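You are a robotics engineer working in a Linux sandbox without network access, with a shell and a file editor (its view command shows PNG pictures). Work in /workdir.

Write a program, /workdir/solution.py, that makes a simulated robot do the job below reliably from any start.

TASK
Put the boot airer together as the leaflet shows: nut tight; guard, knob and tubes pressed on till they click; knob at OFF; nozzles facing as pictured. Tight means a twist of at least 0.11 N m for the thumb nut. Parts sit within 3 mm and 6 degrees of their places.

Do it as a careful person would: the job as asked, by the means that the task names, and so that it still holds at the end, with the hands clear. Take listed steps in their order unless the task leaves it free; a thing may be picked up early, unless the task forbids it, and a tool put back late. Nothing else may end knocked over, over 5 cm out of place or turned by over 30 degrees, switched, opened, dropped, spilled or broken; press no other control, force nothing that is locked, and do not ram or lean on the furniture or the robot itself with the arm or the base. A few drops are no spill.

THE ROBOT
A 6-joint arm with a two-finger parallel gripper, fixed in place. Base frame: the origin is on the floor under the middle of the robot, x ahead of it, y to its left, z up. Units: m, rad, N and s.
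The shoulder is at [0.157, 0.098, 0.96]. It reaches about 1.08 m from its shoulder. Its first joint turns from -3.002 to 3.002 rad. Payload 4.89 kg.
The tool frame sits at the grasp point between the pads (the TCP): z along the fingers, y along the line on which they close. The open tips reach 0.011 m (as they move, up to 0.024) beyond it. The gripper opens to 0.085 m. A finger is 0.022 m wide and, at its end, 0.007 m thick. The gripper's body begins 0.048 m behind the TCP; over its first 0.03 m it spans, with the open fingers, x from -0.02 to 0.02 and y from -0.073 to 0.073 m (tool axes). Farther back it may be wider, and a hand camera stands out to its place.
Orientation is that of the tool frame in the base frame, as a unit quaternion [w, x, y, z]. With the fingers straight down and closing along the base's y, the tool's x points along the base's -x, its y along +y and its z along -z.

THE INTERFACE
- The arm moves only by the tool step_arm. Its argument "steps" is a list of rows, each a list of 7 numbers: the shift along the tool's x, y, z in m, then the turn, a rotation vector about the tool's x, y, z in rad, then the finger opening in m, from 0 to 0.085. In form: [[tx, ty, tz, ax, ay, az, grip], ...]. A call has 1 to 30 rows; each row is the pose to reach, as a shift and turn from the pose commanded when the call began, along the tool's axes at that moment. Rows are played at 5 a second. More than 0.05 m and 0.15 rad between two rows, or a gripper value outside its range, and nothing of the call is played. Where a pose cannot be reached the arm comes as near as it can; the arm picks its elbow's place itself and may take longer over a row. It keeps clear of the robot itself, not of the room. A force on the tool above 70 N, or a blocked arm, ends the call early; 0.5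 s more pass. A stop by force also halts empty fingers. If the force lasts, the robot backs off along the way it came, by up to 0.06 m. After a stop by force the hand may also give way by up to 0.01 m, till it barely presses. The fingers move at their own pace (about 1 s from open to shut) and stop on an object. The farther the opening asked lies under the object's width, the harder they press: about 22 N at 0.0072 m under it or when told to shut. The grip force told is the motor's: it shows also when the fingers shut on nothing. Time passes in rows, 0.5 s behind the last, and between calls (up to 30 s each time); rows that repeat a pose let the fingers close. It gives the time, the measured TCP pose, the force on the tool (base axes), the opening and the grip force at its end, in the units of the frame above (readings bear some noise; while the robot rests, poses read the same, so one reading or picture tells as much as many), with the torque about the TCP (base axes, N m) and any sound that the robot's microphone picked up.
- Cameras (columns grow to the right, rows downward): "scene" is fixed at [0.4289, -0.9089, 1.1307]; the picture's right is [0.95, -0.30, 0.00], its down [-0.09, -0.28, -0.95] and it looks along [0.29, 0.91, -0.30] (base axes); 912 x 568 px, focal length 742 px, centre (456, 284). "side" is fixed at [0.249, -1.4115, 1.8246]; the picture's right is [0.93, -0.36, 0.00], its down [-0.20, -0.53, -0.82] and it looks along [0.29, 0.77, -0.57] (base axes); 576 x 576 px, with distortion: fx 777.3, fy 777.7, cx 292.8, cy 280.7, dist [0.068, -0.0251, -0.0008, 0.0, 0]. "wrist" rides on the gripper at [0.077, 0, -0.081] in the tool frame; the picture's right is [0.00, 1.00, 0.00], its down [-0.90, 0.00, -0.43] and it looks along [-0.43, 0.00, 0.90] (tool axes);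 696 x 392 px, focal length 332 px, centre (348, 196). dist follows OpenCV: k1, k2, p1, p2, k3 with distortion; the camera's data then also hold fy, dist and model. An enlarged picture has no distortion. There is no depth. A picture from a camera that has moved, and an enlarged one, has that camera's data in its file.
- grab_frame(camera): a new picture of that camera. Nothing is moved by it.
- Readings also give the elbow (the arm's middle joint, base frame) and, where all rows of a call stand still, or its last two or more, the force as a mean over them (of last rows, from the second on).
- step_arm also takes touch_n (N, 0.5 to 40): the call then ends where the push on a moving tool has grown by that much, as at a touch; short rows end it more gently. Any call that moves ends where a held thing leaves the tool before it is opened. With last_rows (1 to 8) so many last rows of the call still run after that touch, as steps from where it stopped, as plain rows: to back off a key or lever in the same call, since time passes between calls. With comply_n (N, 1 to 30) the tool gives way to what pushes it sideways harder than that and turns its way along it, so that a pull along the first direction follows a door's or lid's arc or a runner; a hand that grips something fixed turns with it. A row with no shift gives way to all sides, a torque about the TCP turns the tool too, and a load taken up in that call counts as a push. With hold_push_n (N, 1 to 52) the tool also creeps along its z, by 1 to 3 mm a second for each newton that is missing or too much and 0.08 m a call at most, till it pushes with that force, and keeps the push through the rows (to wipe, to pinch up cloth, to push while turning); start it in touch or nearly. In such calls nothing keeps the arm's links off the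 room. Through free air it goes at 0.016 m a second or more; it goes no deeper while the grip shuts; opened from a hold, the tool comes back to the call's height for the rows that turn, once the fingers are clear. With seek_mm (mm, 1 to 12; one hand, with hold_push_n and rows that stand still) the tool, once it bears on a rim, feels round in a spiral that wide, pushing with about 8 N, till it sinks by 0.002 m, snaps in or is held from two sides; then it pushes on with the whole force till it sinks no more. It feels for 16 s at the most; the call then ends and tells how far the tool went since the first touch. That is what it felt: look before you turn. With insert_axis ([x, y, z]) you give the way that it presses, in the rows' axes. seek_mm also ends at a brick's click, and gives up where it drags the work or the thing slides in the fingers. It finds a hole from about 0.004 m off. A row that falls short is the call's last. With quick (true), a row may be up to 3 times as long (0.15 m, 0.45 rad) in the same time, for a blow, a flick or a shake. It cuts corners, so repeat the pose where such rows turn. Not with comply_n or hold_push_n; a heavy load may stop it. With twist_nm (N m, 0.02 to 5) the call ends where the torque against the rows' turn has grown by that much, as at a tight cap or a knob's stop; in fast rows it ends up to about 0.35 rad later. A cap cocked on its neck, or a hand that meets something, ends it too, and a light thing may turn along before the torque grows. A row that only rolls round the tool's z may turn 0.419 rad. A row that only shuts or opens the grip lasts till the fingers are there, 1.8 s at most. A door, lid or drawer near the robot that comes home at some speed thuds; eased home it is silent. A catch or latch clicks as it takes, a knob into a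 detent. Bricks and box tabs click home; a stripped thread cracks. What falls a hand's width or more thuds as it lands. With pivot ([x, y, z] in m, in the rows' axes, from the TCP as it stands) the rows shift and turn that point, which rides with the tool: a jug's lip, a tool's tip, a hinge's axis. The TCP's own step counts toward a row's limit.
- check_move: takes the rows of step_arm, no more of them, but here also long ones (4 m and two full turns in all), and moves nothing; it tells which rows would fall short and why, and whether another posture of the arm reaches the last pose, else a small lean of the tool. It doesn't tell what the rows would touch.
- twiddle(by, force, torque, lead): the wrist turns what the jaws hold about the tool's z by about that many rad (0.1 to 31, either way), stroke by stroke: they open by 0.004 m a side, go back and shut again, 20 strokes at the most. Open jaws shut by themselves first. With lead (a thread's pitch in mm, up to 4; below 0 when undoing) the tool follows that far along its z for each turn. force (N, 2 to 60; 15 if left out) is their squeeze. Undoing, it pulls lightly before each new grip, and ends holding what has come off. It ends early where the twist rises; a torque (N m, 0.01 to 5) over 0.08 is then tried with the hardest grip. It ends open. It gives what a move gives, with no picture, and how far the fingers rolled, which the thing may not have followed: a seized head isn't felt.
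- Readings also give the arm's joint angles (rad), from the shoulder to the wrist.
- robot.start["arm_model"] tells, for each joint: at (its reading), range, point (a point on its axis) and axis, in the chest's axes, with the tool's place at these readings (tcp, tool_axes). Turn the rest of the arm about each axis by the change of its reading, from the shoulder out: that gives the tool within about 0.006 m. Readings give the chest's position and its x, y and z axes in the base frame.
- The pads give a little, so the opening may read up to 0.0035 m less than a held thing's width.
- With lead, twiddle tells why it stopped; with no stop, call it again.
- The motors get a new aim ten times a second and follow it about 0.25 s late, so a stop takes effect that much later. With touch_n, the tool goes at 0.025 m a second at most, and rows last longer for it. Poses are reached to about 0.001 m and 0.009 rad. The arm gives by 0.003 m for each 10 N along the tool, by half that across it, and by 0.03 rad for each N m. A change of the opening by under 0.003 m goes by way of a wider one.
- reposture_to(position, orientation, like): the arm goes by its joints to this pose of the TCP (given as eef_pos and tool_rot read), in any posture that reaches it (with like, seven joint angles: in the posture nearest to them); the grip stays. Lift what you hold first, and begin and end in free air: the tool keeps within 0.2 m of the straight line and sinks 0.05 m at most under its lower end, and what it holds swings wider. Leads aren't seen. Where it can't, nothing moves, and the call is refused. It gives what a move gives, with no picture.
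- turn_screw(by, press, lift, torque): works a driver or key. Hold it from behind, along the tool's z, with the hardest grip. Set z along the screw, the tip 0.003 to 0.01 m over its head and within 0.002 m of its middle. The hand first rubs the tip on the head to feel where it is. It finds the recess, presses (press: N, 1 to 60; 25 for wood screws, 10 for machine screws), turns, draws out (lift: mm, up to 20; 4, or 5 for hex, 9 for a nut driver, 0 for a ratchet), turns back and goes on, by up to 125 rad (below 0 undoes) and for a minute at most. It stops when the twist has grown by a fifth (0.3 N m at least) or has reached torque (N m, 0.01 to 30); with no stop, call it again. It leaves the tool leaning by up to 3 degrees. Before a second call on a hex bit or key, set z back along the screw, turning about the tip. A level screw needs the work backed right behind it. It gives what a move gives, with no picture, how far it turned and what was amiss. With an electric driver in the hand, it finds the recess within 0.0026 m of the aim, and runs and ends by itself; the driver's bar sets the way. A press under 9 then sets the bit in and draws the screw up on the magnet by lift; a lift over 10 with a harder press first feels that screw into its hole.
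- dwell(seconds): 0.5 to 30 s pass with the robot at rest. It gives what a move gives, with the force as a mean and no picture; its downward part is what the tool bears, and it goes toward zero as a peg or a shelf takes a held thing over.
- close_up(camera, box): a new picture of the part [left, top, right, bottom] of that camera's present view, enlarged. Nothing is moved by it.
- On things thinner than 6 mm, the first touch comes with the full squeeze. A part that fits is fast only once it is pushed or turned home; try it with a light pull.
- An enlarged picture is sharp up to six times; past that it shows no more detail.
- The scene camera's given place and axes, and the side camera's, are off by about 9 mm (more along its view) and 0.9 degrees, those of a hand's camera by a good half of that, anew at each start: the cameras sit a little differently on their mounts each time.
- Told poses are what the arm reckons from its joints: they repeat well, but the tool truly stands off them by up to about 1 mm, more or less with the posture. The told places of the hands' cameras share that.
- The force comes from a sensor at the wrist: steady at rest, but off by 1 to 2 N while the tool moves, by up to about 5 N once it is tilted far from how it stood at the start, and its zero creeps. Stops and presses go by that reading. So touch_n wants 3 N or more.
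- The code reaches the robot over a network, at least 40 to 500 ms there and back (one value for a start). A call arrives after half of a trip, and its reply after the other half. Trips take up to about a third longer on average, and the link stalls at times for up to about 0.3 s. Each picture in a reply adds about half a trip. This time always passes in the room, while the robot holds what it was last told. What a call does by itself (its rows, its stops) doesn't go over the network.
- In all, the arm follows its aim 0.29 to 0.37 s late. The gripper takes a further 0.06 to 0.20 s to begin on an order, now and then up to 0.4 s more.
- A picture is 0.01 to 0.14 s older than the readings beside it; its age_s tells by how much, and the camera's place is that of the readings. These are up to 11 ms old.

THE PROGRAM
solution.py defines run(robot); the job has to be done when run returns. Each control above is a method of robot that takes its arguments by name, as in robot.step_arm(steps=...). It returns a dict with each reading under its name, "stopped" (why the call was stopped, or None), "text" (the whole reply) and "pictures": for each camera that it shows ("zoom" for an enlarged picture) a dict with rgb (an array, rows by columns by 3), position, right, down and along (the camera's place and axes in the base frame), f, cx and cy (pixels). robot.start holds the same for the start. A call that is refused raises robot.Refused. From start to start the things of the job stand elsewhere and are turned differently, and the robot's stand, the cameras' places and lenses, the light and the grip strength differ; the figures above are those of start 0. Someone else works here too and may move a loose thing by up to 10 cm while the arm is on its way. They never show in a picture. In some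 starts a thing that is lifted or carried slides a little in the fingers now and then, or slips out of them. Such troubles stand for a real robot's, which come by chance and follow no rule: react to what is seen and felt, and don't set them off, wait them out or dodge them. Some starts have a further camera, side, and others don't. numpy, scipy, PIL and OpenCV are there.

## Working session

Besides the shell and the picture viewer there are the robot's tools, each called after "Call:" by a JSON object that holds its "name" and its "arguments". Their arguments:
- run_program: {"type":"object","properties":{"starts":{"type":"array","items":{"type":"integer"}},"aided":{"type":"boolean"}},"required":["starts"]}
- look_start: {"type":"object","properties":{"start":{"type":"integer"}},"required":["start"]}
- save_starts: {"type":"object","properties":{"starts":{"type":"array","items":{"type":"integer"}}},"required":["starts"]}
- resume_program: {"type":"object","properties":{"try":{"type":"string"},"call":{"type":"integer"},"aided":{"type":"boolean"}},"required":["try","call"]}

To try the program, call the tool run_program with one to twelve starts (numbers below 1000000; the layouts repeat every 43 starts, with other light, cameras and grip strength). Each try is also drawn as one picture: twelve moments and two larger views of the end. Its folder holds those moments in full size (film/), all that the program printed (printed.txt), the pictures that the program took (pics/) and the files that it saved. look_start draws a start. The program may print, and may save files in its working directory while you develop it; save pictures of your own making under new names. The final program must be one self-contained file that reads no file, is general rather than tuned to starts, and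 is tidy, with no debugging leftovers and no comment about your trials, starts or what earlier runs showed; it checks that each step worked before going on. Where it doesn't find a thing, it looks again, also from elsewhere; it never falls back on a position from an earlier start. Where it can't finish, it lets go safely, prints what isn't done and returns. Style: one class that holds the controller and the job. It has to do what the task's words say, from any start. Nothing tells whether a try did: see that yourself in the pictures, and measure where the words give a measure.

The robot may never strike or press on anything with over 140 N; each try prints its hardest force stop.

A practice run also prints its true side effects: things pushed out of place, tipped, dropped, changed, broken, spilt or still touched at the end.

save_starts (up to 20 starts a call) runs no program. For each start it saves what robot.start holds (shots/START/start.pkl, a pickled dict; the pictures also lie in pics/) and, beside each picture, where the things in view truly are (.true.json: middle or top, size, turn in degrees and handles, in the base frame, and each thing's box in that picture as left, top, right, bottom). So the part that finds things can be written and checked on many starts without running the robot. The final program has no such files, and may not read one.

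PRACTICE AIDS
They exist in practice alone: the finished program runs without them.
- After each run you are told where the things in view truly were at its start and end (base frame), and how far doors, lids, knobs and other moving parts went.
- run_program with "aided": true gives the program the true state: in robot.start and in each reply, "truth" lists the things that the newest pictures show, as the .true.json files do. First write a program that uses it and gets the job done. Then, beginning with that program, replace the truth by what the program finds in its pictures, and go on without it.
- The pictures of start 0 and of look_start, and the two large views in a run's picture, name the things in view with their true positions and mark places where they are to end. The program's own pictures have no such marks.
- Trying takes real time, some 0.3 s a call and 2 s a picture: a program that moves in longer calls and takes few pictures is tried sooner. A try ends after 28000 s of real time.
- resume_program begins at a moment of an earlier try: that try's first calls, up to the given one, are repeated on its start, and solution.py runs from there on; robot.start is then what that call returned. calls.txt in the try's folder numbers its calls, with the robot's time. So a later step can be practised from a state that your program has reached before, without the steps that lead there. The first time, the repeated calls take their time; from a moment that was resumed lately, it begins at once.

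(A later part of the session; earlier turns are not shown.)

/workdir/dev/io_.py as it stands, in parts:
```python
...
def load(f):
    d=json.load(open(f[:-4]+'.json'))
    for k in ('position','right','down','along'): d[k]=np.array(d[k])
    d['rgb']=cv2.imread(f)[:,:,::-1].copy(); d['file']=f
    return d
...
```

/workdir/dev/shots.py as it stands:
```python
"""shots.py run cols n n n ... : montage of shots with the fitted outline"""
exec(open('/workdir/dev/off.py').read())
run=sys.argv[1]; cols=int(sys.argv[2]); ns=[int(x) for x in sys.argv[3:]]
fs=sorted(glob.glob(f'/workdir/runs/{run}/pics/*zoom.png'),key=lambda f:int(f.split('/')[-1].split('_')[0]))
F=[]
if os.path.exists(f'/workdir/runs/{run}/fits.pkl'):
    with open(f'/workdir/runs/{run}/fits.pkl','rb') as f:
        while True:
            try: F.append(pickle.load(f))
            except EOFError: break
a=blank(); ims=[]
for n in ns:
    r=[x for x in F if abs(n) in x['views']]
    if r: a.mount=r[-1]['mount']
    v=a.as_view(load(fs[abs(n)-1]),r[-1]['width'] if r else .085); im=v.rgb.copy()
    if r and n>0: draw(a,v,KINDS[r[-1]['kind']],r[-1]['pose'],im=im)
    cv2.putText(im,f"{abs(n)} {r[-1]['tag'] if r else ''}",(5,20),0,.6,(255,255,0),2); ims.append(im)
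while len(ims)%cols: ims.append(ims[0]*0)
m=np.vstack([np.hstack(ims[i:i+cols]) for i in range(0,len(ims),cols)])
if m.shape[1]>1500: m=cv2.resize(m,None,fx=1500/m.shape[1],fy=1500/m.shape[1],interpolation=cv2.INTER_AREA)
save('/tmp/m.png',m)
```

```bash
cd /workdir && cat dev/p3_move.py
```

```text
    # -------------------------------------------------------------------- motion

    def note(self, reply):
        """Takes in a reply's readings; tells whether the call was stopped."""
        w, *xyz = reply["tool_rot"]
        self.tool = (shift(reply["eef_pos"] + self.bias[:3]) @ turn(self.bias[3:])
                     @ turn(Rotation.from_quat([*xyz, w]).as_rotvec()))
        self.width, self.now = reply["gripper_width"], reply
        self.sounds += str(reply.get("heard") or "")
        if reply["stopped"] or reply.get("heard"): self.log("   ", reply["stopped"], reply.get("heard"), reply["contact_force"])  #DEV
        return bool(reply["stopped"])

    def play(self, poses, **options):
        """Moves the tool through the poses; tells whether something stopped it."""
        for first in range(0, len(poses), 22):
            steps = [inv(self.tool) @ pose for pose in poses[first:first + 22]]
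            rows = [np.r_[step[:3, 3], rotvec(step), self.opening].tolist() for step in steps]
            if self.note(self.robot.step_arm(steps=rows + rows[-1:], **options)):
                return True
        return False

    def glide(self, target, step=0.045, **options):
        return self.play(line(self.tool, target, step), **options)

    def settle(self, target):
        """Moves to a pose, then makes up for what the arm fell short of it."""
        if not self.glide(target, touch_n=8):
            self.glide(target)

    def grip(self, opening):
        self.opening = float(np.clip(opening, 0, OPEN))
        self.note(self.robot.step_arm(steps=[[0, 0, 0, 0, 0, 0, self.opening]] * 2))

    @staticmethod
    def cargo(opening, load=None):
        """Balls that cover the hand and what it holds, in the tool frame."""
        balls = hand_skin(round(opening / MM))
        if load is None:
            return balls
        held = load.kind.skin
        return np.vstack([balls, np.c_[apply(load.hold, held[:, :3]), held[:, 3]]])

    @staticmethod
    def leeway(pose, balls, bodies, enough=0.03, spare=0.0):
        """The room that the arm and the tool's balls have at a pose; negative if there is none."""
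        angles = posture(pose, spare)
        if angles is None:
            return -1.0
        links = stance(angles)[1]
        if norm(links[:19, :3] - apply(pose @ CAMERA, -Z * 0.02)).min() < 0.085 + 0.006 * spare:
            return -1.0
        room = gap(np.c_[apply(pose, balls[:, :3]), balls[:, 3]], bodies, enough)
        return room if room < 0 else gap(links + [0, 0, 0, 0.012], bodies, room)

    def raised(self, pose, balls, level, room):
        """The pose lifted till all is above a level, and drawn in till it is in reach and has room."""
        lift = max(0, self.board[2, 3] + level - apply(pose, balls[:, :3])[:, 2].min())
        inward = unit((SHOULDER - pose[:3, 3]) * [1, 1, 0])
        options = [shift(Z * lift + inward * pull) @ pose for pull in np.arange(0, 0.25, 0.01)]
        walls = moved(self.board, WALL_AND_SHELF)
        return next((option for option in options if self.leeway(option, balls, walls, room) >= room), None)

    def is_clear(self, poses):
        balls, bodies = self.cargo(max(self.width, self.opening), self.load), self.obstacles()
        return all(self.leeway(pose, balls, bodies) > 0 for pose in poses)

    def route(self, target):
        """A way to the target, over everything on the bench unless it is close by; None if there is none."""
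        if len(line(self.tool, target)) < 4 and self.is_clear(line(self.tool, target, 0.01)):
            return line(self.tool, target)
        balls = self.cargo(max(self.width, self.opening), self.load)
        bodies = self.obstacles()
        tight = min(0, *(gap(np.c_[apply(end, balls[:, :3]), balls[:, 3]], bodies)
                         for end in (self.tool, target))) - MM
        for detour, room, level in product(DETOURS, (0.015, 0.06), np.arange(0.145, 0.36, 0.03)):
            up, over = (self.raised(end, balls, level, room) for end in (self.tool, target))
            if up is None or over is None:
                continue
            stops = [posture(up), posture(over)]
            stops[1:1] = [angles + (TUCKED - angles) * detour for angles in stops if any(detour)]
            across = [pose for a, b in zip(stops, stops[1:]) for pose in sweep(a, b)]
            legs = line(self.tool, up, 0.015) + line(over, target, 0.015)
            if (all(self.leeway(pose, balls, bodies) > 0.012 for pose in across[:-1])
                    and all(self.leeway(pose, balls, bodies) > tight for pose in legs)):
                return line(self.tool, up) + across + line(over, target)
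        return None

    def travel(self, target):
        way = self.route(target)
        if way is None:
            raise Setback("there is no clear way for the arm")
        if self.play(way) or norm(self.tool[:3, 3] - target[:3, 3]) > 0.015:
            raise Setback(f"a move ended early ({self.now['stopped']})")
        self.haven = target

    def back_out(self):
        """Leaves a pose from which no way can be planned, for one over the end of the last planned way."""
        if self.route(shift(HOME) @ DOWN) is None:
            for pose in (self.tool, self.haven):
                self.glide(shift(Z * 0.04) @ pose, touch_n=8)

    def reconcile(self, view):
        """Brings the arm's readings and the camera's told place into line; the arm's height is kept."""
        *aside, above = view.tool[:3, 3] - self.tool[:3, 3]
        self.bias += 0.15 * np.r_[aside, 0, rotvec(view.tool @ inv(self.tool))]
        self.camera = self.camera @ shift(0.2 * Z * above * view.told[2, 2])

    def look(self, points=None):
        """A picture from the hand camera, enlarged about the given points."""
        box = np.array([(0, 0), self.lens.rgb.shape[1::-1]])
        if points is not None:
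            self.lens.pose = self.tool @ self.camera @ self.mount
            pixels = self.project(self.lens, points)
            wanted = np.clip([pixels.min(0) - 14, pixels.max(0) + 14], *box)
            if np.ptp(wanted, axis=0).min() > 24:
                box = wanted
        reply = self.robot.close_up(camera="wrist", box=box.astype(int).ravel().tolist())
        view = self.as_view(reply["pictures"]["zoom"], self.width)
        self.reconcile(view)
        self.shots += 1; view.number = self.shots  #DEV
        return view

    def gaze(self, eye, target, yaw=0.0):
        """Brings the camera as near to eye as it can, facing the target; tells whether it could."""
        balls, bodies = self.cargo(OPEN), self.obstacles()
        for share in np.arange(0, 1, 0.04):
            place = eye + share * (HOME - eye) * [1, 1, 0]
            pose = (shift(place) @ turn(swing(-Z, target - place)) @ turn(Z * (yaw - 90) * DEG)
                    @ DOWN @ inv(CAMERA))
            if self.leeway(pose, balls, bodies, spare=1) > 0.025 and self.route(pose):
                self.travel(pose)
                return True
        return False

    # ------------------------------------------------------------------ planning

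    @staticmethod
    @lru_cache(maxsize=None)
    def grasp_pose(style, spin, lean):
        """The tool's pose in the part's frame."""
        reach = style.depth * abs(np.cos(lean * DEG)) + 11 * abs(np.sin(lean * DEG))
        height = (max(style.height, style.floor + reach) if abs(lean) <= 90
                  else min(style.height, style.roof - reach))
        return (turn(Z * spin * DEG) @ shift(np.array([*style.aside, height]) * MM) @ turn(Y * lean * DEG)
                @ DOWN @ shift(Z * (style.depth * MM - tip(style.width))))

    def seat_pose(self, spot, yaw, height):
        return self.base @ shift(*np.array(spot) * MM, height) @ turn(Z * yaw * DEG)

    def frames(self, part):
        """The part's own frame, spun level if it is round, and also end for end if that is the same."""
        kind, frames = part.kind, [part.pose]
        if kind.reversible:
            frames.append(flipped(kind, part.pose))
        for frame in frames:
            toward = frame[2, :2] if abs(frame[2, 2]) < 0.997 else self.board[:3, 0] @ frame[:3, :2]
            if frame[2, 2] > -0.4 or not kind.reversible:
                yield frame if kind.period else frame @ turn(Z * np.arctan2(toward[1], toward[0]))

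    def crowding(self, poses, balls, floors, others):
        """The cost of having little room at these poses; infinite if there is none."""
        room = 0.006
        for pose in poses:
            if self.leeway(pose, balls, floors, MM, spare=1) < -0.3 * MM:
                return np.inf
            room = self.leeway(pose, balls, others, room)
            if room < 0:
                return np.inf
        return 4 * (1 - room / 0.006) ** 2

    def choose_grasp(self, part, placing, limit=np.inf):
        """The cheapest way to take a part, or None; placing gives a grasp's further cost and its goal."""
        own = [] if part.kind is SEAL else moved(part.pose, part.kind.bodies)
        floors, others = self.floors() + own, self.clutter(part)
        middle = apply(part.pose, part.kind.middle)
        around = [body for body in others if norm(body.bounds.mean(0)[:2] - middle[:2]) > 5 * MM]
        options = []
        for frame, style in product(self.frames(part), PINCHES[part.kind]):
            for spin, lean in product(style.spins, style.leans):
                tool = frame @ self.grasp_pose(style, spin, lean)
                if tool[2, 2] < -0.55 and abs(tool[2, 1]) < 0.6 and posture(tool) is not None:
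                    cost = (style.cost + style.leans[lean] + angle(tool[:3, 2], -Z) ** 2 * 4
                            + 4 * abs(tool[2, 1]) + 0.3 * angle(tool[:3, 1], Y)
                            + self.doubt * self.chance.random())
                    options += [(cost + 2 * n, frame, style, spin, lean, style.width + slack * MM)
                                for n, slack in enumerate(style.slacks)]
        best = None
        for cost, frame, style, spin, lean, opening in sorted(options, key=lambda entry: entry[0]):
            if cost >= limit:
                break
            grasp = self.grasp_pose(style, spin, lean)
            extra, goal = placing(frame, style, spin, lean, opening)
            cost += extra
            if cost < limit:
                cost += self.crowding([frame @ grasp @ shift(-Z * back) for back in (0, 0.02, HOVER)],
                                      self.cargo(opening), floors, others)
            if cost < limit and own:
                overlap = -self.leeway(frame @ grasp, self.cargo(style.width), own)
                cost += 25 * ramp(overlap, 2.5 * MM, 5.5 * MM)
            if cost < limit:
                cost += self.crowding([shift(Z * up) @ frame @ grasp for up in (0.03, 0.06)],
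                                      self.cargo(style.width, Record(kind=part.kind, hold=inv(grasp))),
                                      floors[:1], around) / 2
            if cost < limit:
                limit = cost
                best = Record(cost=cost, part=part, frame=frame, grasp=grasp, opening=opening, style=style,
                              goal=goal)
                best.info = (PINCHES[part.kind].index(style), float(spin), lean, round(opening / MM))  #DEV
        return best

    def plan_fitting(self, part, step, spots, limit=np.inf):
        """A plan to bring a part to one of the spots; its goal is (spot, yaw)."""
        floors, others = self.floors(), self.clutter(part)

        @lru_cache(maxsize=None)
        def trouble(style, spin, lean, opening, spot):
            down, above = (self.seat_pose(spot, 0, height) @ self.grasp_pose(style, spin, lean)
                           for height in (step.release, step.hover + 0.01))
            if self.leeway(down, self.cargo(style.width), others, 0) < -2 * MM:
                return np.inf
            poses = [down, above, down @ shift(-Z * HOVER)]
            return (self.crowding(poses, self.cargo(opening), floors, others)
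                    + 0.8 * angle(down[:3, 1], Y) + 2 * max(0, -down[2, 0]))

        def placing(frame, style, spin, lean, opening):
            if style.soft or (part.kind is SEAL and angle(frame[:3, 2], Z) > 5 * DEG):
                return np.inf, None
            return min((trouble(style, (spin + yaw) % 360, lean, opening, spot), (spot, yaw))
                       for spot in spots for yaw in step.yaws or range(0, 360, 15))

        return self.choose_grasp(part, placing, limit)

    def plan_moving(self, part, place):
        """A plan to set a part down at a place; its goal is the part's pose there, rolled to suit the hand."""
        floors, others = self.floors(), self.clutter(part)

        def placing(frame, style, spin, lean, opening):
            if part.kind is SEAL and not style.soft:
                return np.inf, None
            goal, grasp = place @ inv(part.pose) @ frame, self.grasp_pose(style, spin, lean)
            if part.kind not in NOZZLES and abs(goal[2, 2]) < 0.9:
                goal = goal @ turn(swing(grasp[:3, 2] * [1, 1, 0], goal[2, :3] * [-1, -1, 0]))
            down = shift(Z * MM) @ goal @ grasp
            poses = [shift(Z * HOVER * n) @ down for n in range(4)] + [down @ shift(-Z * HOVER)]
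            return self.crowding(poses, self.cargo(opening), floors, others), goal

        return self.choose_grasp(part, placing)

    @staticmethod
    def attitudes(part):
        """How a part may be set down, the best first: poses, each with the gap left under it (mm).

        A flat part falls upright from a slant; any other that is upside down goes on its side first.
        """
        kind, axis = part.kind, part.pose[:3, 2]
        upright = turn(swing(axis, Z)) @ part.pose
        if axis[2] > 0.57:
            return [(upright, 0)]
        if axis[2] > -0.4:
            return [(upright, 0), (turn(X * 40 * DEG), 0)] if kind.flat else [(part.pose, 0)]
        slants = [(turn(X * tilt * DEG), drop) for tilt, drop in ((60, 33), (70, 12), (70, 33)) if kind.flat]
        return slants + [(rest, 0) for rest in kind.rests if abs(rest[1, 2]) > 0.9]

    def free_places(self, part):
        """Poses for a part on clear patches of the board; if it lies, then rather with its top toward the arm."""
        bodies = self.clutter(part) + moved(self.base, HEATER) + moved(self.board, SEAL_STANDS)
        for pose, drop in self.attitudes(part):
            places = []
            for spin, patch in product((0, 50, -50, 100, -100, 150, -150), PATCHES):
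                patch = apply(self.board, np.array([*patch, drop]) * MM)
                heading = swing(pose[:3, 2] * [1, 1, 0], (SHOULDER - patch) * [1, 1, 0]) * (pose[2, 2] < 0.9)
                place = shift(patch) @ turn(heading + Z * spin * DEG) @ shift(-apply(pose, part.kind.middle)) @ pose
                place[2, 3] += patch[2] - apply(place, part.kind.points)[:, 2].min()
                balls = np.c_[apply(place, part.kind.skin[:, :3]), part.kind.skin[:, 3]]
                places.append((gap(balls, bodies), place))
            yield from (place for room, place in sorted(places, key=lambda entry: -entry[0]) if room > 0.018)
```

```bash
cd /workdir && sed -n 1,300p dev/p4_job.py
```

```text
    # ------------------------------------------------------------- knowing the bench

    def __init__(self, robot):
        self.robot, self.sounds, self.bias = robot, "", np.zeros(6)
        self.mishaps = (Setback, robot.Refused, ValueError, cv2.error)
        self.shots = 0  #DEV
        self.note(robot.start)
        self.opening, self.load, self.haven = OPEN, None, self.tool
        self.camera, self.mount = CAMERA, np.eye(4)
        self.cast, self.white = np.ones(3, np.float32), 210.0
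        self.lens = self.as_view(robot.start["pictures"]["wrist"], self.width)
        self.base = self.board = None
        self.parts, self.leaflet = [], []
        self.doubt, self.chance = 0, np.random.default_rng(0)

    def log(self, *words):  #DEV
        with open("log.txt", "a") as f:  #DEV
            print(f"{self.now['clock']:.0f} #{self.shots}", *words, file=f)  #DEV
  #DEV
    def tell(self, pose, frame):  #DEV
        d = inv(frame) @ pose  #DEV
        return "[" + " ".join(f"{v:.1f}" for v in d[:3, 3] / MM) + " | " + " ".join(f"{v:.1f}" for v in rotvec(d) / DEG) + "]"  #DEV
  #DEV
    def keep(self, tag, kind, before, pose, quality, views):  #DEV
        import pickle  #DEV
        with open("fits.pkl", "ab") as f:  #DEV
            pickle.dump(dict(tag=tag, kind=kind.name, before=before, pose=pose, quality=quality, views=[v.number for v in views], width=self.width, tool=self.tool, base=self.base, board=self.board, mount=self.mount, cast=self.cast, white=self.white, bias=self.bias, leaflet=[b.points for b in self.leaflet], parts=[(p.kind.name, p.pose, p.seat) for p in self.parts]), f)  #DEV
  #DEV
    def floors(self):
        """The solids that parts rest on, which the fingers may come close to."""
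        return moved(self.board, BOARD[:1] + SEAL_STANDS + BENCH_TOP) + moved(self.base, HEATER)

    def clutter(self, but=None):
        """All other solids, save the part in the hand and the one given."""
        return (moved(self.board, BOARD[5:] + WALL_AND_SHELF) + self.leaflet
                + [body for part in self.parts if part is not but and part is not self.load
                   for body in moved(part.pose, part.kind.bodies)])

    def obstacles(self, but=None):
        return self.floors() + self.clutter(but)

    def find_base(self):
        for y, pitch in [(0.1, 12), (0.3, 12), (-0.15, 12), (0.1, -5), (0.1, 25)]:
            self.glide(shift(HOME[0], y, HOME[2]) @ turn(Y * -pitch * DEG) @ DOWN)
            view = self.look()
            self.base = self.board = self.spot_base(view)
            if self.base is not None:
                return view
        raise Setback("the heater base was not found")

    def tour(self, stops):
        """Pictures from the camera stops; after a setback the stops are shifted a little."""
        self.opening = OPEN
        offset = min(self.doubt, 3) * self.chance.uniform(-0.02, 0.02, 3) * [1, 1, 0]
        return [self.look() for eye, target, yaw in stops
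                if self.gaze(apply(self.board, eye + offset), apply(self.board, target), yaw)]

    def get_bearings(self):
        """Finds the base, calibrates the hand camera on it and finds the parts."""
        views = [self.find_base()]
        self.leaflet = moved(self.board, LEAFLET_ZONE)
        for self.doubt in range(3):
            views += self.tour(CALIBRATION)
            if self.solve_mount(views):
                break
        else:
            raise Setback("the hand camera could not be calibrated")
        self.board, self.doubt = self.base, 0
        overview = self.tour(SURVEY)
        self.solve_mount(views + overview)
        self.board = self.base
        self.learn_cast(views + overview)
        leaflet = self.find_leaflet(overview[:5])
        if leaflet is not None:
            self.leaflet = moved(leaflet, LEAFLET_STAND)
        self.find_parts(views + overview)
        self.log("base", self.tell(self.base, np.eye(4)), "mount", self.tell(self.mount, np.eye(4)), leaflet is not None)  #DEV

    # -------------------------------------------------------------- handling parts

    def close_look(self, kind, pose, margin=0.008):
        middle = apply(pose, kind.middle)
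        points = apply(pose, kind.points)
        return self.look(points + unit(points - middle) * margin)

    def refit(self, part, start, views, nudges, spread, axes=np.eye(4)):
        """Fits a part near a pose, trying nudged starts as long as the fit is poor."""
        kind, middle = part.kind, apply(start, part.kind.middle)
        hiders = self.in_the_way(self.obstacles(part), views, middle, kind.size + 0.01)
        best = start, 0.0
        for nudge in [(0 * Z, 0 * Z), *nudges]:
            pose, quality = self.fit(kind, nudged(kind, start, *nudge), views, hiders, 5, spread, axes)
            if kind is KNOB:
                pose = self.aim_knob(pose, views)
            pose, quality = self.fit(kind, pose, views, hiders, 2.5, spread, axes)
            if part is not self.load:
                quality *= self.right_way_up(kind, pose, views, hiders)
            if quality > best[1] + 0.03:
                best = pose, quality
            if best[1] > 0.75:
                break
        return best

    def inspect(self, part, views):
        """Measures a loose part in close views; tells whether it is about where it was thought to be."""
        nudges = [(0 * Z, s * 25 * axis) for axis in (X, Y) for s in (-1, 1)]
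        nudges += [(s * 7 * axis, 0 * Z) for axis in (X, Y) for s in (-1, 1)]
        pose, quality = self.refit(part, part.pose, views, nudges, (8, 8, 3, 10, 10, 20))
        self.log("  inspect", round(quality, 2), self.tell(pose, part.pose), self.tell(pose, self.board)); self.keep("inspect", part.kind, part.pose, pose, quality, views)  #DEV
        if quality < 0.45 or self.refit(part, pose, views[-1:], [], (1,) * 6)[1] < 0.3:
            raise Setback(f"the {part.kind.name} is not where it was")
        before, part.pose = part.pose, self.settled(part.kind, pose)
        return norm(apply(part.pose, part.kind.points) - apply(before, part.kind.points)).max() < 3 * MM

    def pick(self, plan, planner):
        """Looks closely at a part, plans anew if need be, and grips it; tells whether there was a way."""
        part, views = plan.part, []
        for _ in range(5):
            self.log("plan", part.kind.name, round(plan.cost, 1), plan.info, plan.goal if len(plan.goal) == 2 else "aside")  #DEV
            part.pose, self.opening = plan.frame, plan.opening
            near = part.pose @ plan.grasp @ shift(-Z * HOVER)
            lookouts = [] if views else [near @ shift(0, side, -0.085) for side in (0.07, -0.07, 0)]
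            stop = next((far for far in lookouts
                         if self.is_clear(line(near, far, 0.02)) and self.route(far)), near)
            self.travel(stop)
            views.append(self.close_look(part.kind, part.pose))
            if self.inspect(part, views):
                plan.frame = part.pose
                if stop is near:
                    self.take(plan)
                    return True
            elif (plan := planner()) is None:
                return False
        raise Setback(f"the {part.kind.name} does not keep its place")

    def take(self, plan):
        part, style = plan.part, plan.style
        grasp = part.pose @ plan.grasp
        close = grasp @ shift(-Z * 0.03)
        self.glide(close)
        if self.glide(grasp, 0.005, touch_n=5) and norm(self.tool[:3, 3] - grasp[:3, 3]) > 2.5 * MM:
            self.glide(close)
            raise Setback(f"the fingers met something at the {part.kind.name}")
        if style is BY_THE_WALL and self.doubt > 1 and self.glide(grasp @ shift(Z * 5 * MM), MM, touch_n=3):
            self.glide(self.tool @ shift(-Z * 1.3 * MM))
        self.grip(style.width - style.squeeze)
        self.log("  grip", self.tell(self.tool, grasp), self.width, self.now["grip_force"], self.now["contact_force"])  #DEV
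        if not style.soft and abs(self.width - style.width) > 4.5 * MM:
            self.grip(plan.opening)
            self.glide(close)
            raise Setback(f"the {part.kind.name} was missed")
        self.load, part.hold, part.plan, self.sounds = part, inv(plan.grasp), plan, ""

    def holding(self):
        return bool(self.load) and (self.load.plan.style.soft or self.width > self.opening + 1.5 * MM)

    def lift(self):
        """Lifts the gripped part with a light pull; tells whether it came up."""
        above = shift(Z * 0.03) @ self.tool
        for pull in (6, 25 if self.load.kind is SEAL else 6):
            stopped = self.glide(above, 0.005, touch_n=pull)
            if not self.holding():
                raise Setback(f"the {self.load.kind.name} slipped from the fingers")
            if not stopped:
                return True
        return False

    def check_hold(self):
        """Measures how the part sits in the fingers; gives how far it has slid."""
        part = self.load
        if not self.holding():
            raise Setback(f"the {part.kind.name} slipped from the fingers")
        start = self.tool @ part.hold
        view = self.close_look(part.kind, start, 0.012)
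        across, along = self.tool[:3, 1], start[:3, 2]
        axes = np.eye(4)
        axes[:3, :3] = np.c_[unit(np.cross(across, along)), across, along]
        nudges = [(way * size, 0 * Z) for way in (along, axes[:3, 0]) for size in (-7, 7)]
        nudges += [(0 * Z, across * s * 14) for s in (-1, 1)] + [(-14 * Z, 0 * Z)]
        pose, quality = self.refit(part, start, [view], nudges, (5, 1.5, 5, 2, 6, 10), axes)
        self.log("  hold", round(quality, 2), self.tell(pose @ inv(part.hold), self.tool), self.width); self.keep("hold", part.kind, start, pose, quality, [view])  #DEV
        slid = norm(apply(pose, part.kind.points) - apply(start, part.kind.points)).max()
        if quality < (0.35 if slid < 2 * MM else 0.5):
            raise Setback(f"the {part.kind.name} has twisted in the fingers")
        part.hold = inv(self.tool) @ pose
        return slid

    def let_go(self):
        part, self.load = self.load, None
        part.pose = self.tool @ part.hold
        self.grip(part.plan.opening)
        self.glide(self.tool @ shift(-Z * HOVER), 0.02)

    def set_down(self, place):
        """Stands the held part at a pose on the bench."""
        down = place @ inv(self.load.hold)
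        self.travel(shift(Z * 0.03) @ down)
        if not self.load.plan.style.soft:
            with suppress(Setback):
                self.check_hold()
        if self.leeway(place @ inv(self.load.hold), self.cargo(self.width), self.obstacles()) > -5 * MM:
            down = place @ inv(self.load.hold)
        self.glide(shift(-Z * 3 * MM) @ down, 0.003, touch_n=4)
        self.let_go()

    def move_aside(self, part, suits):
        """Moves a part to a clear patch that suits; tells whether there was one."""
        for place in self.free_places(part):
            plan = self.plan_moving(part, place)
            if plan and suits(place):
                carry = place @ inv(part.pose)
                if self.pick(plan, lambda: self.plan_moving(part, carry @ part.pose)):
                    if not self.lift():
                        raise Setback(f"the {part.kind.name} is stuck")
                    self.set_down(part.plan.goal)
                    part.shifted = not on_edge(part)
                return True
        return False

    def make_reachable(self, part, step, spots):
        """Lays an awkward part where it can be taken well, or else moves a neighbour away."""
        def suits(place):
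            before, part.pose = part.pose, self.settled(part.kind, place, 75 * part.kind.flat, 40)
            plan = self.plan_fitting(part, step, spots, AWKWARD - 1) or on_edge(part)
            part.pose = before
            return bool(plan)

        if self.move_aside(part, suits):
            return True
        middle = apply(part.pose, part.kind.middle)
        neighbours = sorted((other for other in self.parts if other is not part and not other.seat),
                            key=lambda other: norm(other.pose[:3, 3] - middle) - other.kind.height)
        return any(self.move_aside(other, lambda place: norm(place[:3, 3] - middle) > 0.13)
                   for other in neighbours[:2] if norm(other.pose[:3, 3] - middle) < 0.13)

    def shut_in(self, part):
        """Tells whether the parts that are fitted before this one will keep the arm from it."""
        outward = (part.pose[:3, 3] - SHOULDER) * [1, 1, 0]
        if norm(outward) < FAR:
            return False
        parts, farther = self.parts, Record(kind=part.kind, pose=shift(outward * 0.008) @ part.pose)
        self.parts = [Record(kind=step.kind, pose=self.seat_pose(spot, (step.yaws or [0])[0], step.seat))
                      for step in STEPS[:STEPS.index(STEP_OF[part.kind]) + 1] for spot in step.spots]
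        plan = self.choose_grasp(farther, lambda *grasp: (0, None), AWKWARD)
        self.parts = parts
        return plan is None

    def look_ahead(self, current):
        """Brings a far part of a later step nearer while there is still room; tells whether it moved any."""
        return any(self.make_reachable(part, step, step.spots)
                   for step in STEPS[STEPS.index(current) + 1:] for part in self.parts
                   if part.kind is step.kind and not part.shifted and self.shut_in(part))

    # ---------------------------------------------------------------- fitting parts

    def height(self):
        """How high the held part's underside is over the board."""
        return (inv(self.base) @ self.tool @ self.load.hold)[2, 3]

    def lower(self, height, force, pace=0.003):
        """Lowers the held part straight down to a height or till it pushes with the force."""
        self.glide(shift(self.base[:3, 2] * (height - self.height())) @ self.tool, pace, touch_n=force)
        self.log("  lower", force, bool(self.now["stopped"]), self.tell(self.tool @ self.load.hold, self.base), self.width)  #DEV

    def feel_about(self):
        """Rubs the held part round on its mate's rim till it sinks."""
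        self.note(self.robot.step_arm(steps=[[0, 0, 0, 0, 0, 0, self.opening]], hold_push_n=4, seek_mm=3,
                                      insert_axis=(-self.tool[2, :3]).tolist()))
        self.log("  seek", self.tell(self.tool @ self.load.hold, self.base))  #DEV

    def insert(self, step, spot, yaw):
        """Brings the held part over its mate and feels it in, down to where it is let go."""
        def over(offset, height):
            return shift(offset) @ self.seat_pose(spot, yaw, height) @ inv(self.load.hold)

        def is_in():
            return "snap" in self.sounds or self.height() < step.release + (0.02 if slides else 3 * MM)

        self.travel(over(0 * Z, step.hover))
        slides = step.kind is COLLAR
        depth = step.release - (0 if slides else 4 * MM)
        for misses, offset in enumerate(SPIRAL):
            if self.check_hold() > 3 * MM:
                self.travel(over(offset, step.hover))
                self.check_hold()
            if min(self.leeway(over(offset, height), self.cargo(self.width), self.obstacles(), spare=0.2)
                   for height in (step.release, step.hover)) < -3 * MM:
                break
            self.settle(over(offset, step.mouth + 4 * MM))
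            self.lower(depth, 5)
            if step.clicks and not is_in() and self.height() < step.mouth - 2.5 * MM:
                self.lower(depth, 12)
            if misses > 2 and step.kind is not SEAL and not is_in() and self.height() > step.mouth - 6 * MM:
                self.feel_about()
            if is_in():
                return
            if self.height() < step.mouth - 6 * MM and (not slides or misses > 6):
                self.lower(depth, 12)
                return
```

```bash
cd /workdir && sed -n 300,560p dev/p4_job.py; cat dev/t_over.py; cat dev/t_surveys.py; cat dev/hook_flip.py
```

```text
                return
            self.glide(over(offset, step.hover))
        raise Setback(f"the {step.kind.name} would not go on")

    def press_home(self):
        """Presses the held part on till it clicks; without a click, a light pull has to show it fast."""
        for force in (10, 18, 26, 35):
            if "snap" in self.sounds:
                return
            self.lower(self.height() - 0.004 - force * 0.0003, force, 0.002)
        if "snap" not in self.sounds and self.lift():
            raise Setback(f"the {self.load.kind.name} did not click")

    def start_nut(self):
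        """Starts the held nut on its thread."""
        axis = self.seat_pose(MOTOR, 0, 0)[:3, 3]
        stroke = [shift(-Z * PITCH * spin / 2 / np.pi) @ about(axis, -Z * spin) @ self.tool
                  for spin in np.arange(1, 20) * 0.135]
        self.play(list(takewhile(lambda pose: posture(pose) is not None, stroke)))

    def tighten(self, nut):
        """Runs the nut down its thread till the twist reaches the torque."""
        height = np.clip((inv(self.base) @ nut.pose)[2, 3], 0.078, 0.086)
        grasp = self.seat_pose(MOTOR, 0, height) @ self.grasp_pose(PINCHES[NUT][0], 0, 0)
        self.opening = 0.036
        self.travel(grasp @ shift(-Z * HOVER))
        self.glide(grasp, 0.02)
        for _ in range(6):
            self.note(self.robot.twiddle(by=31, force=15, torque=TIGHT, lead=PITCH / MM))
            self.log("  twiddled", self.tell(self.tool, self.base), self.now["stopped"], self.now.get("fingers rolled"))  #DEV
            if tight := "torque asked" in str(self.now["stopped"]):
                break
        self.glide(self.tool @ shift(-Z * HOVER))
        if not tight:
            raise Setback("the thumb nut did not come tight")

    def clings(self, seal):
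        """Tells whether a seal that was let go still hangs on the finger that was inside it."""
        start = self.tool @ shift(-Y * 3.5 * MM) @ seal.hold
        view = self.close_look(SEAL, start, 0.012)
        nudges = [(0 * Z, s * 18 * self.tool[:3, n]) for n in (0, 1) for s in (-1, 1)]
        pose, quality = self.refit(seal, start, [view], nudges, (3, 4, 3, 12, 12, 10))
        self.log("  clings", round(quality, 2), self.tell(pose, start)); self.keep("clings", SEAL, start, pose, quality, [view])  #DEV
        return quality > 0.45 and norm(pose[:3, 3] - start[:3, 3]) < 0.012

    def shed(self, seal, spot):
        """Wipes a clinging seal off against a bare spigot, so that it comes to lie on the deck."""
        def cost(pose):
            x, y, _ = np.abs(apply(inv(self.base) @ pose, -Y * 0.022)) / MM
            return (self.crowding([pose, pose @ shift(-Y * 0.012)], self.cargo(self.opening, seal),
                                  self.floors(), self.clutter(seal))
                    + max(0, x - 70, y - 140) + angle(pose[:3, 1], Y))

        start = min((self.seat_pose(spot, yaw, (DECK + 2) * MM) @ shift(Y * 0.042)
                     @ self.grasp_pose(BY_THE_WALL, 0, 0) for yaw in range(15, 360, 30)), key=cost)
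        for stroke in (0.011, 0.013, 0.012):
            self.travel(start @ shift(-Z * HOVER))
            self.glide(start, 0.005, touch_n=5)
            self.glide(self.tool @ shift(-Y * stroke), 0.002, touch_n=12)
            self.glide(self.tool @ shift(-Z * HOVER), 0.02)
            if not self.clings(seal):
                break

    def unhook(self, seal, spot):
        """Frees a seal that rides on its spigot's rim: one finger levels it, the other centres it."""
        high = (inv(self.base) @ seal.pose)[:2, 2] * -np.sign(seal.pose[2, 2])
        frame = self.seat_pose(spot, np.arctan2(-high[0], high[1]) / DEG, 0)
        crest = max(apply(inv(frame) @ seal.pose, SEAL.points), key=lambda point: point[2])[1] / MM
        first = min(crest - 1.5, 11)

        def pose(out, height, flip):
            return (frame @ shift(0, out * MM, height * MM) @ turn(X * 14 * DEG)
                    @ shift(0, -self.opening / 2, tip(self.opening)) @ turn(Z * flip) @ DOWN)

        self.opening = 0.042
        balls, others = self.cargo(self.opening), self.clutter(seal)
        flips = [flip for flip in (0, np.pi) if self.leeway(pose(first, 85, flip), balls, others) > 0]
        if flips:
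            flip = min(flips, key=lambda flip: angle(pose(0, 0, flip)[:3, 1], Y))
            self.travel(pose(first, 104, flip))
            for opening, out, height in ((42, first + 2, 84.7), (36, 15.8, 84.7), (36, 15.8, 81)):
                self.opening = opening * MM
                self.glide(pose(out, height, flip), 0.002, touch_n=4)
                self.log("  unhook", self.tell(self.tool, pose(out, height, flip))); self.close_look(SEAL, seal.pose, .02)  #DEV
            self.glide(pose(out, 104, flip))

    def push_down(self, seal, spot):
        """Presses a hanging seal level with its spigot's top, then strokes it down to the deck."""
        def pose(spin, height):
            return self.seat_pose(spot, spin, height + tip(0.024)) @ DOWN

        def cost(spin):
            return (self.crowding([pose(spin, 0.064), pose(spin, 0.1)], self.cargo(0.03), self.floors(),
                                  self.clutter(seal))
                    + 30 * abs(pose(spin, 0)[:3, 0] @ seal.pose[:3, 2]) + abs(spin) / 90)

        if apply(inv(self.base) @ seal.pose, SEAL.points)[:, 2].max() > 0.082:
            self.unhook(seal, spot)
        spin = min(range(-150, 151, 15), key=cost)
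        self.opening = 0.019
        self.travel(pose(spin, 0.1))
        for opening, depth in ((0.019, 0.076), (0.0275, 0.061)):
            self.grip(opening)
            self.glide(pose(spin, depth), 0.003, touch_n=6)
            self.log("  pushed", self.tell(self.tool, pose(spin, 0)))  #DEV
            on_the_rim = self.tool[2, 3] > pose(spin, 0.082)[2, 3]
            self.glide(pose(spin, 0.092))
            if on_the_rim:
                break
        self.glide(pose(spin, 0.12))

    def is_seated(self, part, step, spot):
        """Looks at a part on a spot, in doubt also from the sides; tells whether it sits right."""
        kind, views, enough = part.kind, [], 0.35 if step.clicks or part.kind is NUT else 0.55
        yaw = rotvec(inv(self.base) @ part.pose)[2] / DEG
        yaw = min(step.yaws or [yaw], key=lambda right: abs(wrap(right - yaw, 360)))
        seat = self.seat_pose(spot, yaw, step.seat)
        middle = apply(seat, kind.middle)
        nudges = [((part.pose - seat)[:3, 3] / MM, rotvec(part.pose @ inv(seat)) / DEG)]
        nudges += [(Z * up, 0 * Z) for up in (6, 12, 18, 24)] + HANGING * (kind is SEAL)
        for side in (0, 1, -1):
            if side:
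                self.opening = OPEN
                self.gaze(middle + (-0.09, 0.06 * side, 0.21), middle)
            views.append(self.close_look(kind, seat, 0.016))
            pose, quality = self.refit(part, seat, views, nudges, (1 + 4 * abs(side),) * 2 + (8, 4, 4, 20))
            self.log("  seated", round(quality, 2), self.tell(pose, seat)); self.keep("seated", kind, seat, pose, quality, views)  #DEV
            error = inv(seat) @ pose
            if (quality > enough and norm(error[:2, 3]) < 2.5 * MM and -4 * MM < error[2, 3] < 2.2 * MM
                    and angle(error[:3, 2], Z) < 4.5 * DEG
                    and (not step.yaws or abs(rotvec(error)[2]) < 3.5 * DEG)):
                part.pose = seat
                return True
        if quality < enough:
            raise Setback(f"the {kind.name} is not on its seat")
        part.pose = pose
        return False

    def spot_under(self, part, step):
        """The free spot that a part is on, if any."""
        where = apply(inv(self.base) @ part.pose, part.kind.middle)[:2] / MM
        return next((spot for spot in self.free_spots(step) if norm(where - spot) < 7), None)

    def confirm(self, part, step):
        """Counts a part on a spot as fitted if it sits right; a seal is helped down if need be."""
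        for remedies_left in (3, 2, 1, 0):
            spot = self.spot_under(part, step)
            if spot and self.is_seated(part, step, spot):
                part.seat = spot
                return True
            if not (remedies_left and part.kind is SEAL and self.spot_under(part, step)):
                return False
            self.push_down(part, spot)

    def fit_next(self, step):
        """Fits one more part of a step, the most awkward first, or makes it easier to take."""
        spots = self.free_spots(step)
        parts = [part for part in self.parts if part.kind is step.kind and not part.seat]
        if not parts:
            raise Setback(f"a {step.kind.name} was not found")
        astray = [part for part in parts if (inv(self.base) @ part.pose)[2, 3] > 0.045]
        if astray and not step.clicks and step.kind is not NUT and self.confirm(astray[0], step):
            return
        parts = astray or parts
        plans = [plan for plan in (self.plan_fitting(part, step, spots, AWKWARD) for part in parts) if plan]
        plan = max(plans, key=lambda plan: plan.cost) if plans else self.plan_fitting(parts[0], step, spots)
        if not plans and not (plan and parts[0].shifted) and self.make_reachable(parts[0], step, spots):
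            return
        if plan is None:
            raise Setback(f"the {step.kind.name} cannot be taken")
        part = plan.part
        if not self.pick(plan, lambda: self.plan_fitting(part, step, spots)):
            return
        spot, yaw = part.plan.goal
        if self.lift():
            self.insert(step, spot, yaw)
            if step.clicks:
                self.press_home()
            if part.kind is NUT:
                self.start_nut()
        elif not self.spot_under(part, step):
            raise Setback(f"the {step.kind.name} is stuck")
        elif part.kind is KNOB:
            self.glide(self.seat_pose(spot, yaw, self.height()) @ inv(part.hold), twist_nm=0.1)
        self.let_go()
        if part.kind is NUT:
            self.tighten(part)
        if part.kind is SEAL and self.clings(part):
            self.shed(part, spot)
            raise Setback("the seal ring clung to a finger")
        self.confirm(part, step)

    def recover(self):
        """Frees the hand after a setback: what it holds goes back to where it came from."""
        if self.load:
            self.grip(self.opening)
        if not self.holding():
            self.load = None
        elif self.height() > 0.09 or self.lift():
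            self.back_out()
            self.set_down(self.load.pose)
        else:
            self.let_go()
        self.back_out()

    def free_spots(self, step):
        taken = [part.seat for part in self.parts if part.kind is step.kind]
        return [spot for spot in step.spots if spot not in taken]

    def do_step(self, step):
        self.doubt, fresh = 0, True
        for _ in range(3 * len(step.spots) + 8):
            try:
                if not fresh:
                    self.recover()
                    self.find_parts(self.tour(SURVEY))
                if self.doubt > 1 or not self.look_ahead(step):
                    self.fit_next(step)
                fresh = True
            except self.mishaps as setback:
                print(f"Trying again: {setback}.")
                self.log("SETBACK", setback)  #DEV
                if not isinstance(setback, Setback): import traceback; self.log(traceback.format_exc())  #DEV
                self.doubt, fresh = self.doubt + 1, False
                if self.now["clock"] > 1700: break  #DEV
            if not self.free_spots(step):
                return
        raise Setback(f"the {step.kind.name} could not be fitted")

    def withdraw(self):
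        """Leaves the hand empty and clear of everything."""
        for _ in range(3):
            try:
                self.recover()
                self.travel(shift(HOME) @ DOWN)
                return
            except self.mishaps as setback:
                print(f"While withdrawing: {setback}.")
        if self.load:
            self.lower(BENCH * MM, 4, 0.005)
            self.let_go()

    def work(self):
        try:
            self.get_bearings()
            import os  #DEV
            if os.path.exists("/workdir/dev/hook.py"): exec(open("/workdir/dev/hook.py").read(), globals()); hook(self)  #DEV
            for step in STEPS:
                self.do_step(step)
        except self.mishaps as setback:
            print(f"Stopped: {setback}.")
        if self.base is not None:
            self.withdraw()
        missing = [f"{len(spots)} {step.kind.name}" for step in STEPS if (spots := self.free_spots(step))]
        print("Not fitted: " + ", ".join(missing) + "." if missing else "The boot airer is assembled.")


def run(robot):
    Assembler(robot).work()
"""t_over.py 'run end' ...: all candidates of flat kinds"""
__name__='x'
exec(open('/workdir/dev/t_base.py').read())
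for arg in sys.argv[1:]:
    r,e=arg.split(); e=int(e); a,ends,views,parts=scene(r); a.doubt=0; a.suspects=[]; V=views(e); a.parts=parts(e); m=a.match; seen={}
    def match(kind,guess,views,bodies):
        p,q=m(kind,guess,views,bodies)
        if (kind in TOPS or kind is FAN) and q>.33:
            L=inv(a.base)@p; c=apply(L,kind.middle)/MM
            seen.setdefault(kind.name,{})[(*(c/4).round(),round(angle(L[:3,2],Z)/DEG/10))]=f"({c[0]:.0f},{c[1]:.0f},{c[2]:.0f}) t{angle(L[:3,2],Z)/DEG:.0f} q{q:.2f}"+(''.join(f" {n}{np.round(list(a.contrasts(kind,P,views,bodies)),1)}" for n,P in (('T',p),('U',flipped(kind,p)))) if kind in TOPS and os.environ.get('V') else '')
        return p,q
    a.match=match; t=time.time(); a.find_parts(V); print(arg,f'{time.time()-t:.0f}s')
    for k,v in seen.items(): print('  ',k,'|'.join(v.values()),'=>',[round(angle(p.pose[:3,2],Z)/DEG) for p in a.parts if p.kind.name==k])
# re-runs find_parts on stored surveys: t_surveys.py first|all pattern...
__name__='x'
exec(open('/workdir/dev/t_base.py').read())
W=pickle.load(open('/workdir/dev/worlds2.pkl','rb')) if os.path.exists('/workdir/dev/worlds2.pkl') else {}
for pat in sys.argv[2:]:
  for run in sorted(glob.glob(f'/workdir/runs/{pat}')):
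    r=os.path.basename(run); a,_,views,parts=scene(r); a.doubt=0
    fs=sorted(glob.glob(f'{run}/pics/*zoom.png'),key=lambda f:int(f.split('/')[-1].split('_')[0]))
    ends=sorted({int(m) for m in re.findall(r'#(\d+) base',open(run+'/log.txt').read())})
    for e in ends[:1 if sys.argv[1]=='first' else 4]:
        a.parts=parts(e) if e!=ends[0] else []; V=views(e) if e!=ends[0] else [a.as_view(load(f),.085) for f in fs[:e]]
        t=time.time(); a.find_parts(V)
        if e==ends[0]: W[int(r.split('start')[1])%43]=(a.base,[b.points for b in a.leaflet],[(p.kind.name,p.pose) for p in a.parts])
        miss=[k.name for k,n in STOCK for _ in range(n-sum(p.kind is k for p in a.parts))]
        print(r,e,f'{time.time()-t:.0f}s','MISSING %s'%miss if miss else '',[f'{p.kind.name} q{p.quality:.2f} t{angle(p.pose[:3,2],Z)/DEG:.0f}' for p in a.parts if not p.seat and (p.quality<.6 or p.pose[2,2]<.8)],flush=True)
pickle.dump(W,open('/workdir/dev/worlds2.pkl','wb'))
def hook(self):
    import pickle
    base_patches = list(PATCHES)
    todo = [p for p in self.parts if p.kind in (FAN, GUARD, KNOB, FILTER, COLLAR)]
    for stage in (1, 2):
        for part in todo:
            here = apply(inv(self.board) @ part.pose, part.kind.middle)[:2] / MM
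            PATCHES[:] = ([tuple(here)] if -235 < here[0] < 85 and abs(here[1]) < 425 else []) + base_patches + [(-150, 200), (-150, -200), (-150, 280), (-150, -280)]
            if stage == 1:
                self.attitudes = lambda p: [(p.kind.rests[1], s) for s in (0, 0.11)]
            else:
                self.attitudes = lambda p: [(turn(swing(p.pose[:3, 2], -Z) * s) @ p.pose, 0) for s in (0.999, 0.6)]
            try:
                self.log("HOOK", stage, part.kind.name, self.move_aside(part, lambda place: True))
                views = [self.close_look(part.kind, part.pose, 0.02)]
                self.opening = OPEN
                middle = apply(part.pose, part.kind.middle)
                self.gaze(middle + (-0.09, 0.03, 0.19), middle)
                views.append(self.close_look(part.kind, part.pose, 0.02))
                self.inspect(part, views)
            except Setback as e:
                self.log("SETBACK", e)
                with suppress(Setback):
                    self.recover()
        parts = self.parts
        self.doubt = 1
        self.find_parts(self.tour(SURVEY))
        self.doubt, self.parts = 0, parts
        pickle.dump((self.shots, self.robot.grab_frame(camera="scene").get("truth")), open(f"truth{stage}.pkl", "wb"))
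    raise Setback("hook end")
```

```bash
cd /workdir && export OMP_NUM_THREADS=1 && cat dev/t_base.py && cat dev/rows.sh && V=1 timeout 550 python3 dev/t_over.py "029_start70 56" "029_start70 90" "029_start72 51" "029_start72 74" "028_start72 44" "029_start72 16" 2>&1 | cut -c1-420
```

```text
exec(open('/workdir/dev/off.py').read())
import re
def fits(run):
    F=[]
    with open(f'/workdir/runs/{run}/fits.pkl','rb') as f:
        while True:
            try: F.append(pickle.load(f))
            except EOFError: return F
def scene(run):
    fs=sorted(glob.glob(f'/workdir/runs/{run}/pics/*zoom.png'),key=lambda f:int(f.split('/')[-1].split('_')[0]))
    F=fits(run); r=F[0]; a=blank()
    for k in 'base board mount cast white'.split(): setattr(a,k,r[k])
    a.leaflet=[solid(p) for p in r['leaflet']]
    ends=sorted({int(m) for m in re.findall(r'#(\d+) found',open(f'/workdir/runs/{run}/log.txt').read())})
    def views(e): return [a.as_view(load(f),.085) for f in fs[e-10:e]]
    def parts(e):
        r=([x for x in F if x['views'][-1]>e] or F[-1:])[0]
        return [Record(kind=KINDS[n],pose=p,seat=s) for n,p,s in r['parts']]
    return a,ends,views,parts
if __name__=='__main__':
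  for run in sys.argv[1:]:
    a,ends,views,parts=scene(run)
    for e in ends[:5]:
        a.parts=parts(e); V=views(e); t=time.time()
        p,q=a.fit(CASING,a.base,V,a.clutter(),6,(5,5,.1,.1,.1,3))
        print(run,e,round(q,2),a.tell(p,a.base),round(rotvec(inv(a.base)@p)[2]/DEG,2),f'{time.time()-t:.1f}s')
  save('/tmp/m.png',np.vstack([np.hstack([draw(a,V[i],CASING,p,a.clutter()) for i in r]) for r in ((2,3),(7,8))]))
#!/bin/bash
# rows.sh cols "run n n n" "run n n n" ... -> /tmp/m.png
c=$1; shift; i=0; rm -f /tmp/row_*.png
for a in "$@"; do set -- $a; r=$1; shift; python3 /workdir/dev/shots.py $r $c "$@"; cp /tmp/m.png /tmp/row_$i.png; i=$((i+1)); done
python3 -c "
from PIL import Image
import numpy as np,glob
Image.fromarray(np.vstack([np.array(Image.open(f)) for f in sorted(glob.glob('/tmp/row_*.png'))])).save('/tmp/m.png')"
029_start70 56 33s
   fan guard (-235,49,28) t86 q0.47 T[] U[]|(-233,48,31) t92 q0.59 T[0.9] U[0.6]|(-233,53,24) t176 q0.34 T[] U[1.3 1.  1.1]|(-234,48,29) t173 q0.40 T[] U[1.1 1.  1.2] => [92]
   drip collar (-118,273,8) t0 q0.94 T[4.9 3.9 4. ] U[]|(-20,397,29) t85 q0.87 T[2.6] U[] => [0, 85]
   fan wheel (-184,-402,15) t1 q0.74|(-184,-402,10) t179 q0.90 => [179]
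   timer knob (-170,120,16) t90 q0.84 T[5.9] U[] => [90]
029_start70 90 37s
   fan guard (-253,42,25) t0 q0.49 T[0.3 2.4 0.6] U[]|(-255,44,30) t96 q0.40 T[] U[]|(-254,43,30) t83 q0.40 T[] U[]|(-253,42,25) t180 q0.97 T[] U[0.3 2.3 0.5] => [180]
   drip collar (-12,383,9) t2 q0.36 T[1. 1. 1. 1. 1.] U[]|(-118,273,8) t1 q0.95 T[5.3 4.1 4.4] U[]|(-12,383,9) t178 q0.90 T[] U[1. 1. 1. 1. 1.] => [0, 178]
   fan wheel (-184,-402,9) t3 q0.54|(-184,-402,10) t179 q0.87 => [179]
   timer knob (-177,120,11) t1 q0.35 T[1. 1. 1. 1.] U[]|(-174,122,10) t84 q0.49 T[] U[]|(-177,120,9) t179 q0.90 T[] U[1. 1. 1. 1.] => [179]
029_start72 51 42s
   fan guard (-137,-86,25) t0 q0.74 T[2.2 2.4 2.3 2. ] U[]|(-137,-86,25) t180 q0.38 T[] U[2.2 2.4 2.3 2. ]|(-137,-86,25) t180 q0.37 T[] U[2.2 2.4 2.3 2. ] => [0]
   drip collar (-131,65,8) t1 q0.91 T[3.5 3.  2.9] U[]|(-237,402,30) t85 q0.55 T[1.6] U[]|(-236,403,31) t95 q0.73 T[] U[1.4] => [0, 95]
   air filter (-164,-167,8) t2 q0.46 T[2.5 2.5 2.4] U[] => [0]
   fan wheel (-179,-276,14) t4 q0.63|(-179,-276,9) t179 q0.79 => [179]
   timer knob (-160,394,15) t90 q0.34 T[1.6 1.8] U[]|(-158,400,10) t152 q0.36 T[] U[2.  1.6 1.7] => []
029_start72 74 36s
   fan guard (-137,-86,25) t0 q0.73 T[2.2 2.4 2.3 2. ] U[]|(-137,-86,25) t180 q0.37 T[] U[2.2 2.4 2.3 2. ] => [0]
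   drip collar (-131,65,8) t1 q0.92 T[3.3 3.  2.9] U[]|(-237,402,30) t85 q0.58 T[1.7] U[]|(-236,403,31) t96 q0.74 T[] U[1.5] => [0, 96]
   fan wheel (-180,-276,14) t4 q0.62|(-179,-276,10) t179 q0.78 => [178]
   timer knob (-160,394,15) t90 q0.40 T[1.8] U[]|(-159,399,13) t160 q0.37 T[] U[2.  1.7 1.5] => []
028_start72 44 19s
   drip collar (86,-350,8) t1 q0.95 T[2.7 3.3 2.8 2.3 2.2] U[]|(-235,397,8) t2 q0.97 T[4.4 3.9] U[] => [0, 0]
   air filter (-40,41,97) t4 q0.60 T[] U[] => [4]
029_start72 16 27s
   fan guard (-188,-69,25) t0 q0.85 T[2.3 2.4 2.3 2. ] U[] => [0]
   drip collar (86,-350,8) t1 q0.95 T[2.9 3.2 2.8 2.5 2.4] U[]|(-235,397,9) t3 q0.96 T[5.  4.1] U[] => [0, 0]
   air filter (-164,-167,8) t2 q0.47 T[2.4 2.5 2.4 2.3] U[] => [0]
   fan wheel (-252,69,9) t1 q0.74|(-216,398,14) t89 q0.43|(-252,68,6) t171 q0.50|(-252,69,3) t179 q0.60 => [0]
   timer knob (-270,-93,4) t22 q0.58 T[3.4 3.8 3.6 3.6] U[]|(-270,-92,6) t84 q0.42 T[2.7 2.8] U[1.6] => [22]
```

```bash
cd /workdir && python3 - <<'E'
import pickle,glob
for f in sorted(glob.glob('runs/029_*/truth*.pkl')):
    n,t=pickle.load(open(f,'rb'))
    print(f,n)
    for x in t or []:
        if 'filter' in str(x.get('name')) or 'knob' in str(x.get('name')): print('   ',{k:v for k,v in x.items() if k not in('box','handles')})
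E
```

```text
runs/029_start70/truth1.pkl 56
    {'name': 'air filter', 'centre': [0.413, -0.05, 0.776], 'size': [0.052, 0.052, 0.016], 'yaw': 135.0, 'tilt': 90, 'foot_top_z': [0.739, 0.813]}
    {'name': 'timer knob', 'centre': [0.455, 0.155, 0.767], 'size': [0.034, 0.034, 0.018], 'yaw': -69.0, 'tilt': 90, 'foot_top_z': [0.743, 0.79]}
runs/029_start70/truth2.pkl 90
    {'name': 'air filter', 'centre': [0.404, -0.049, 0.758], 'size': [0.052, 0.052, 0.016], 'yaw': 27.0, 'tilt': 180, 'foot_top_z': [0.75, 0.766]}
    {'name': 'timer knob', 'centre': [0.449, 0.155, 0.759], 'size': [0.034, 0.034, 0.018], 'yaw': -88.0, 'tilt': 180, 'foot_top_z': [0.75, 0.768]}
runs/029_start72/truth1.pkl 51
    {'name': 'air filter', 'centre': [0.611, -0.132, 0.758], 'size': [0.052, 0.052, 0.016], 'yaw': 100.0, 'tilt': 0, 'foot_top_z': [0.75, 0.766]}
    {'name': 'timer knob', 'centre': [0.615, 0.431, 0.767], 'size': [0.034, 0.034, 0.018], 'yaw': 178.0, 'tilt': 84, 'foot_top_z': [0.743, 0.79]}
runs/029_start72/truth2.pkl 74
    {'name': 'air filter', 'centre': [0.591, -0.147, 0.758], 'size': [0.052, 0.052, 0.016], 'yaw': -44.0, 'tilt': 180, 'foot_top_z': [0.75, 0.766]}
    {'name': 'timer knob', 'centre': [0.615, 0.431, 0.767], 'size': [0.034, 0.034, 0.018], 'yaw': 178.0, 'tilt': 84, 'foot_top_z': [0.743, 0.79]}
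```

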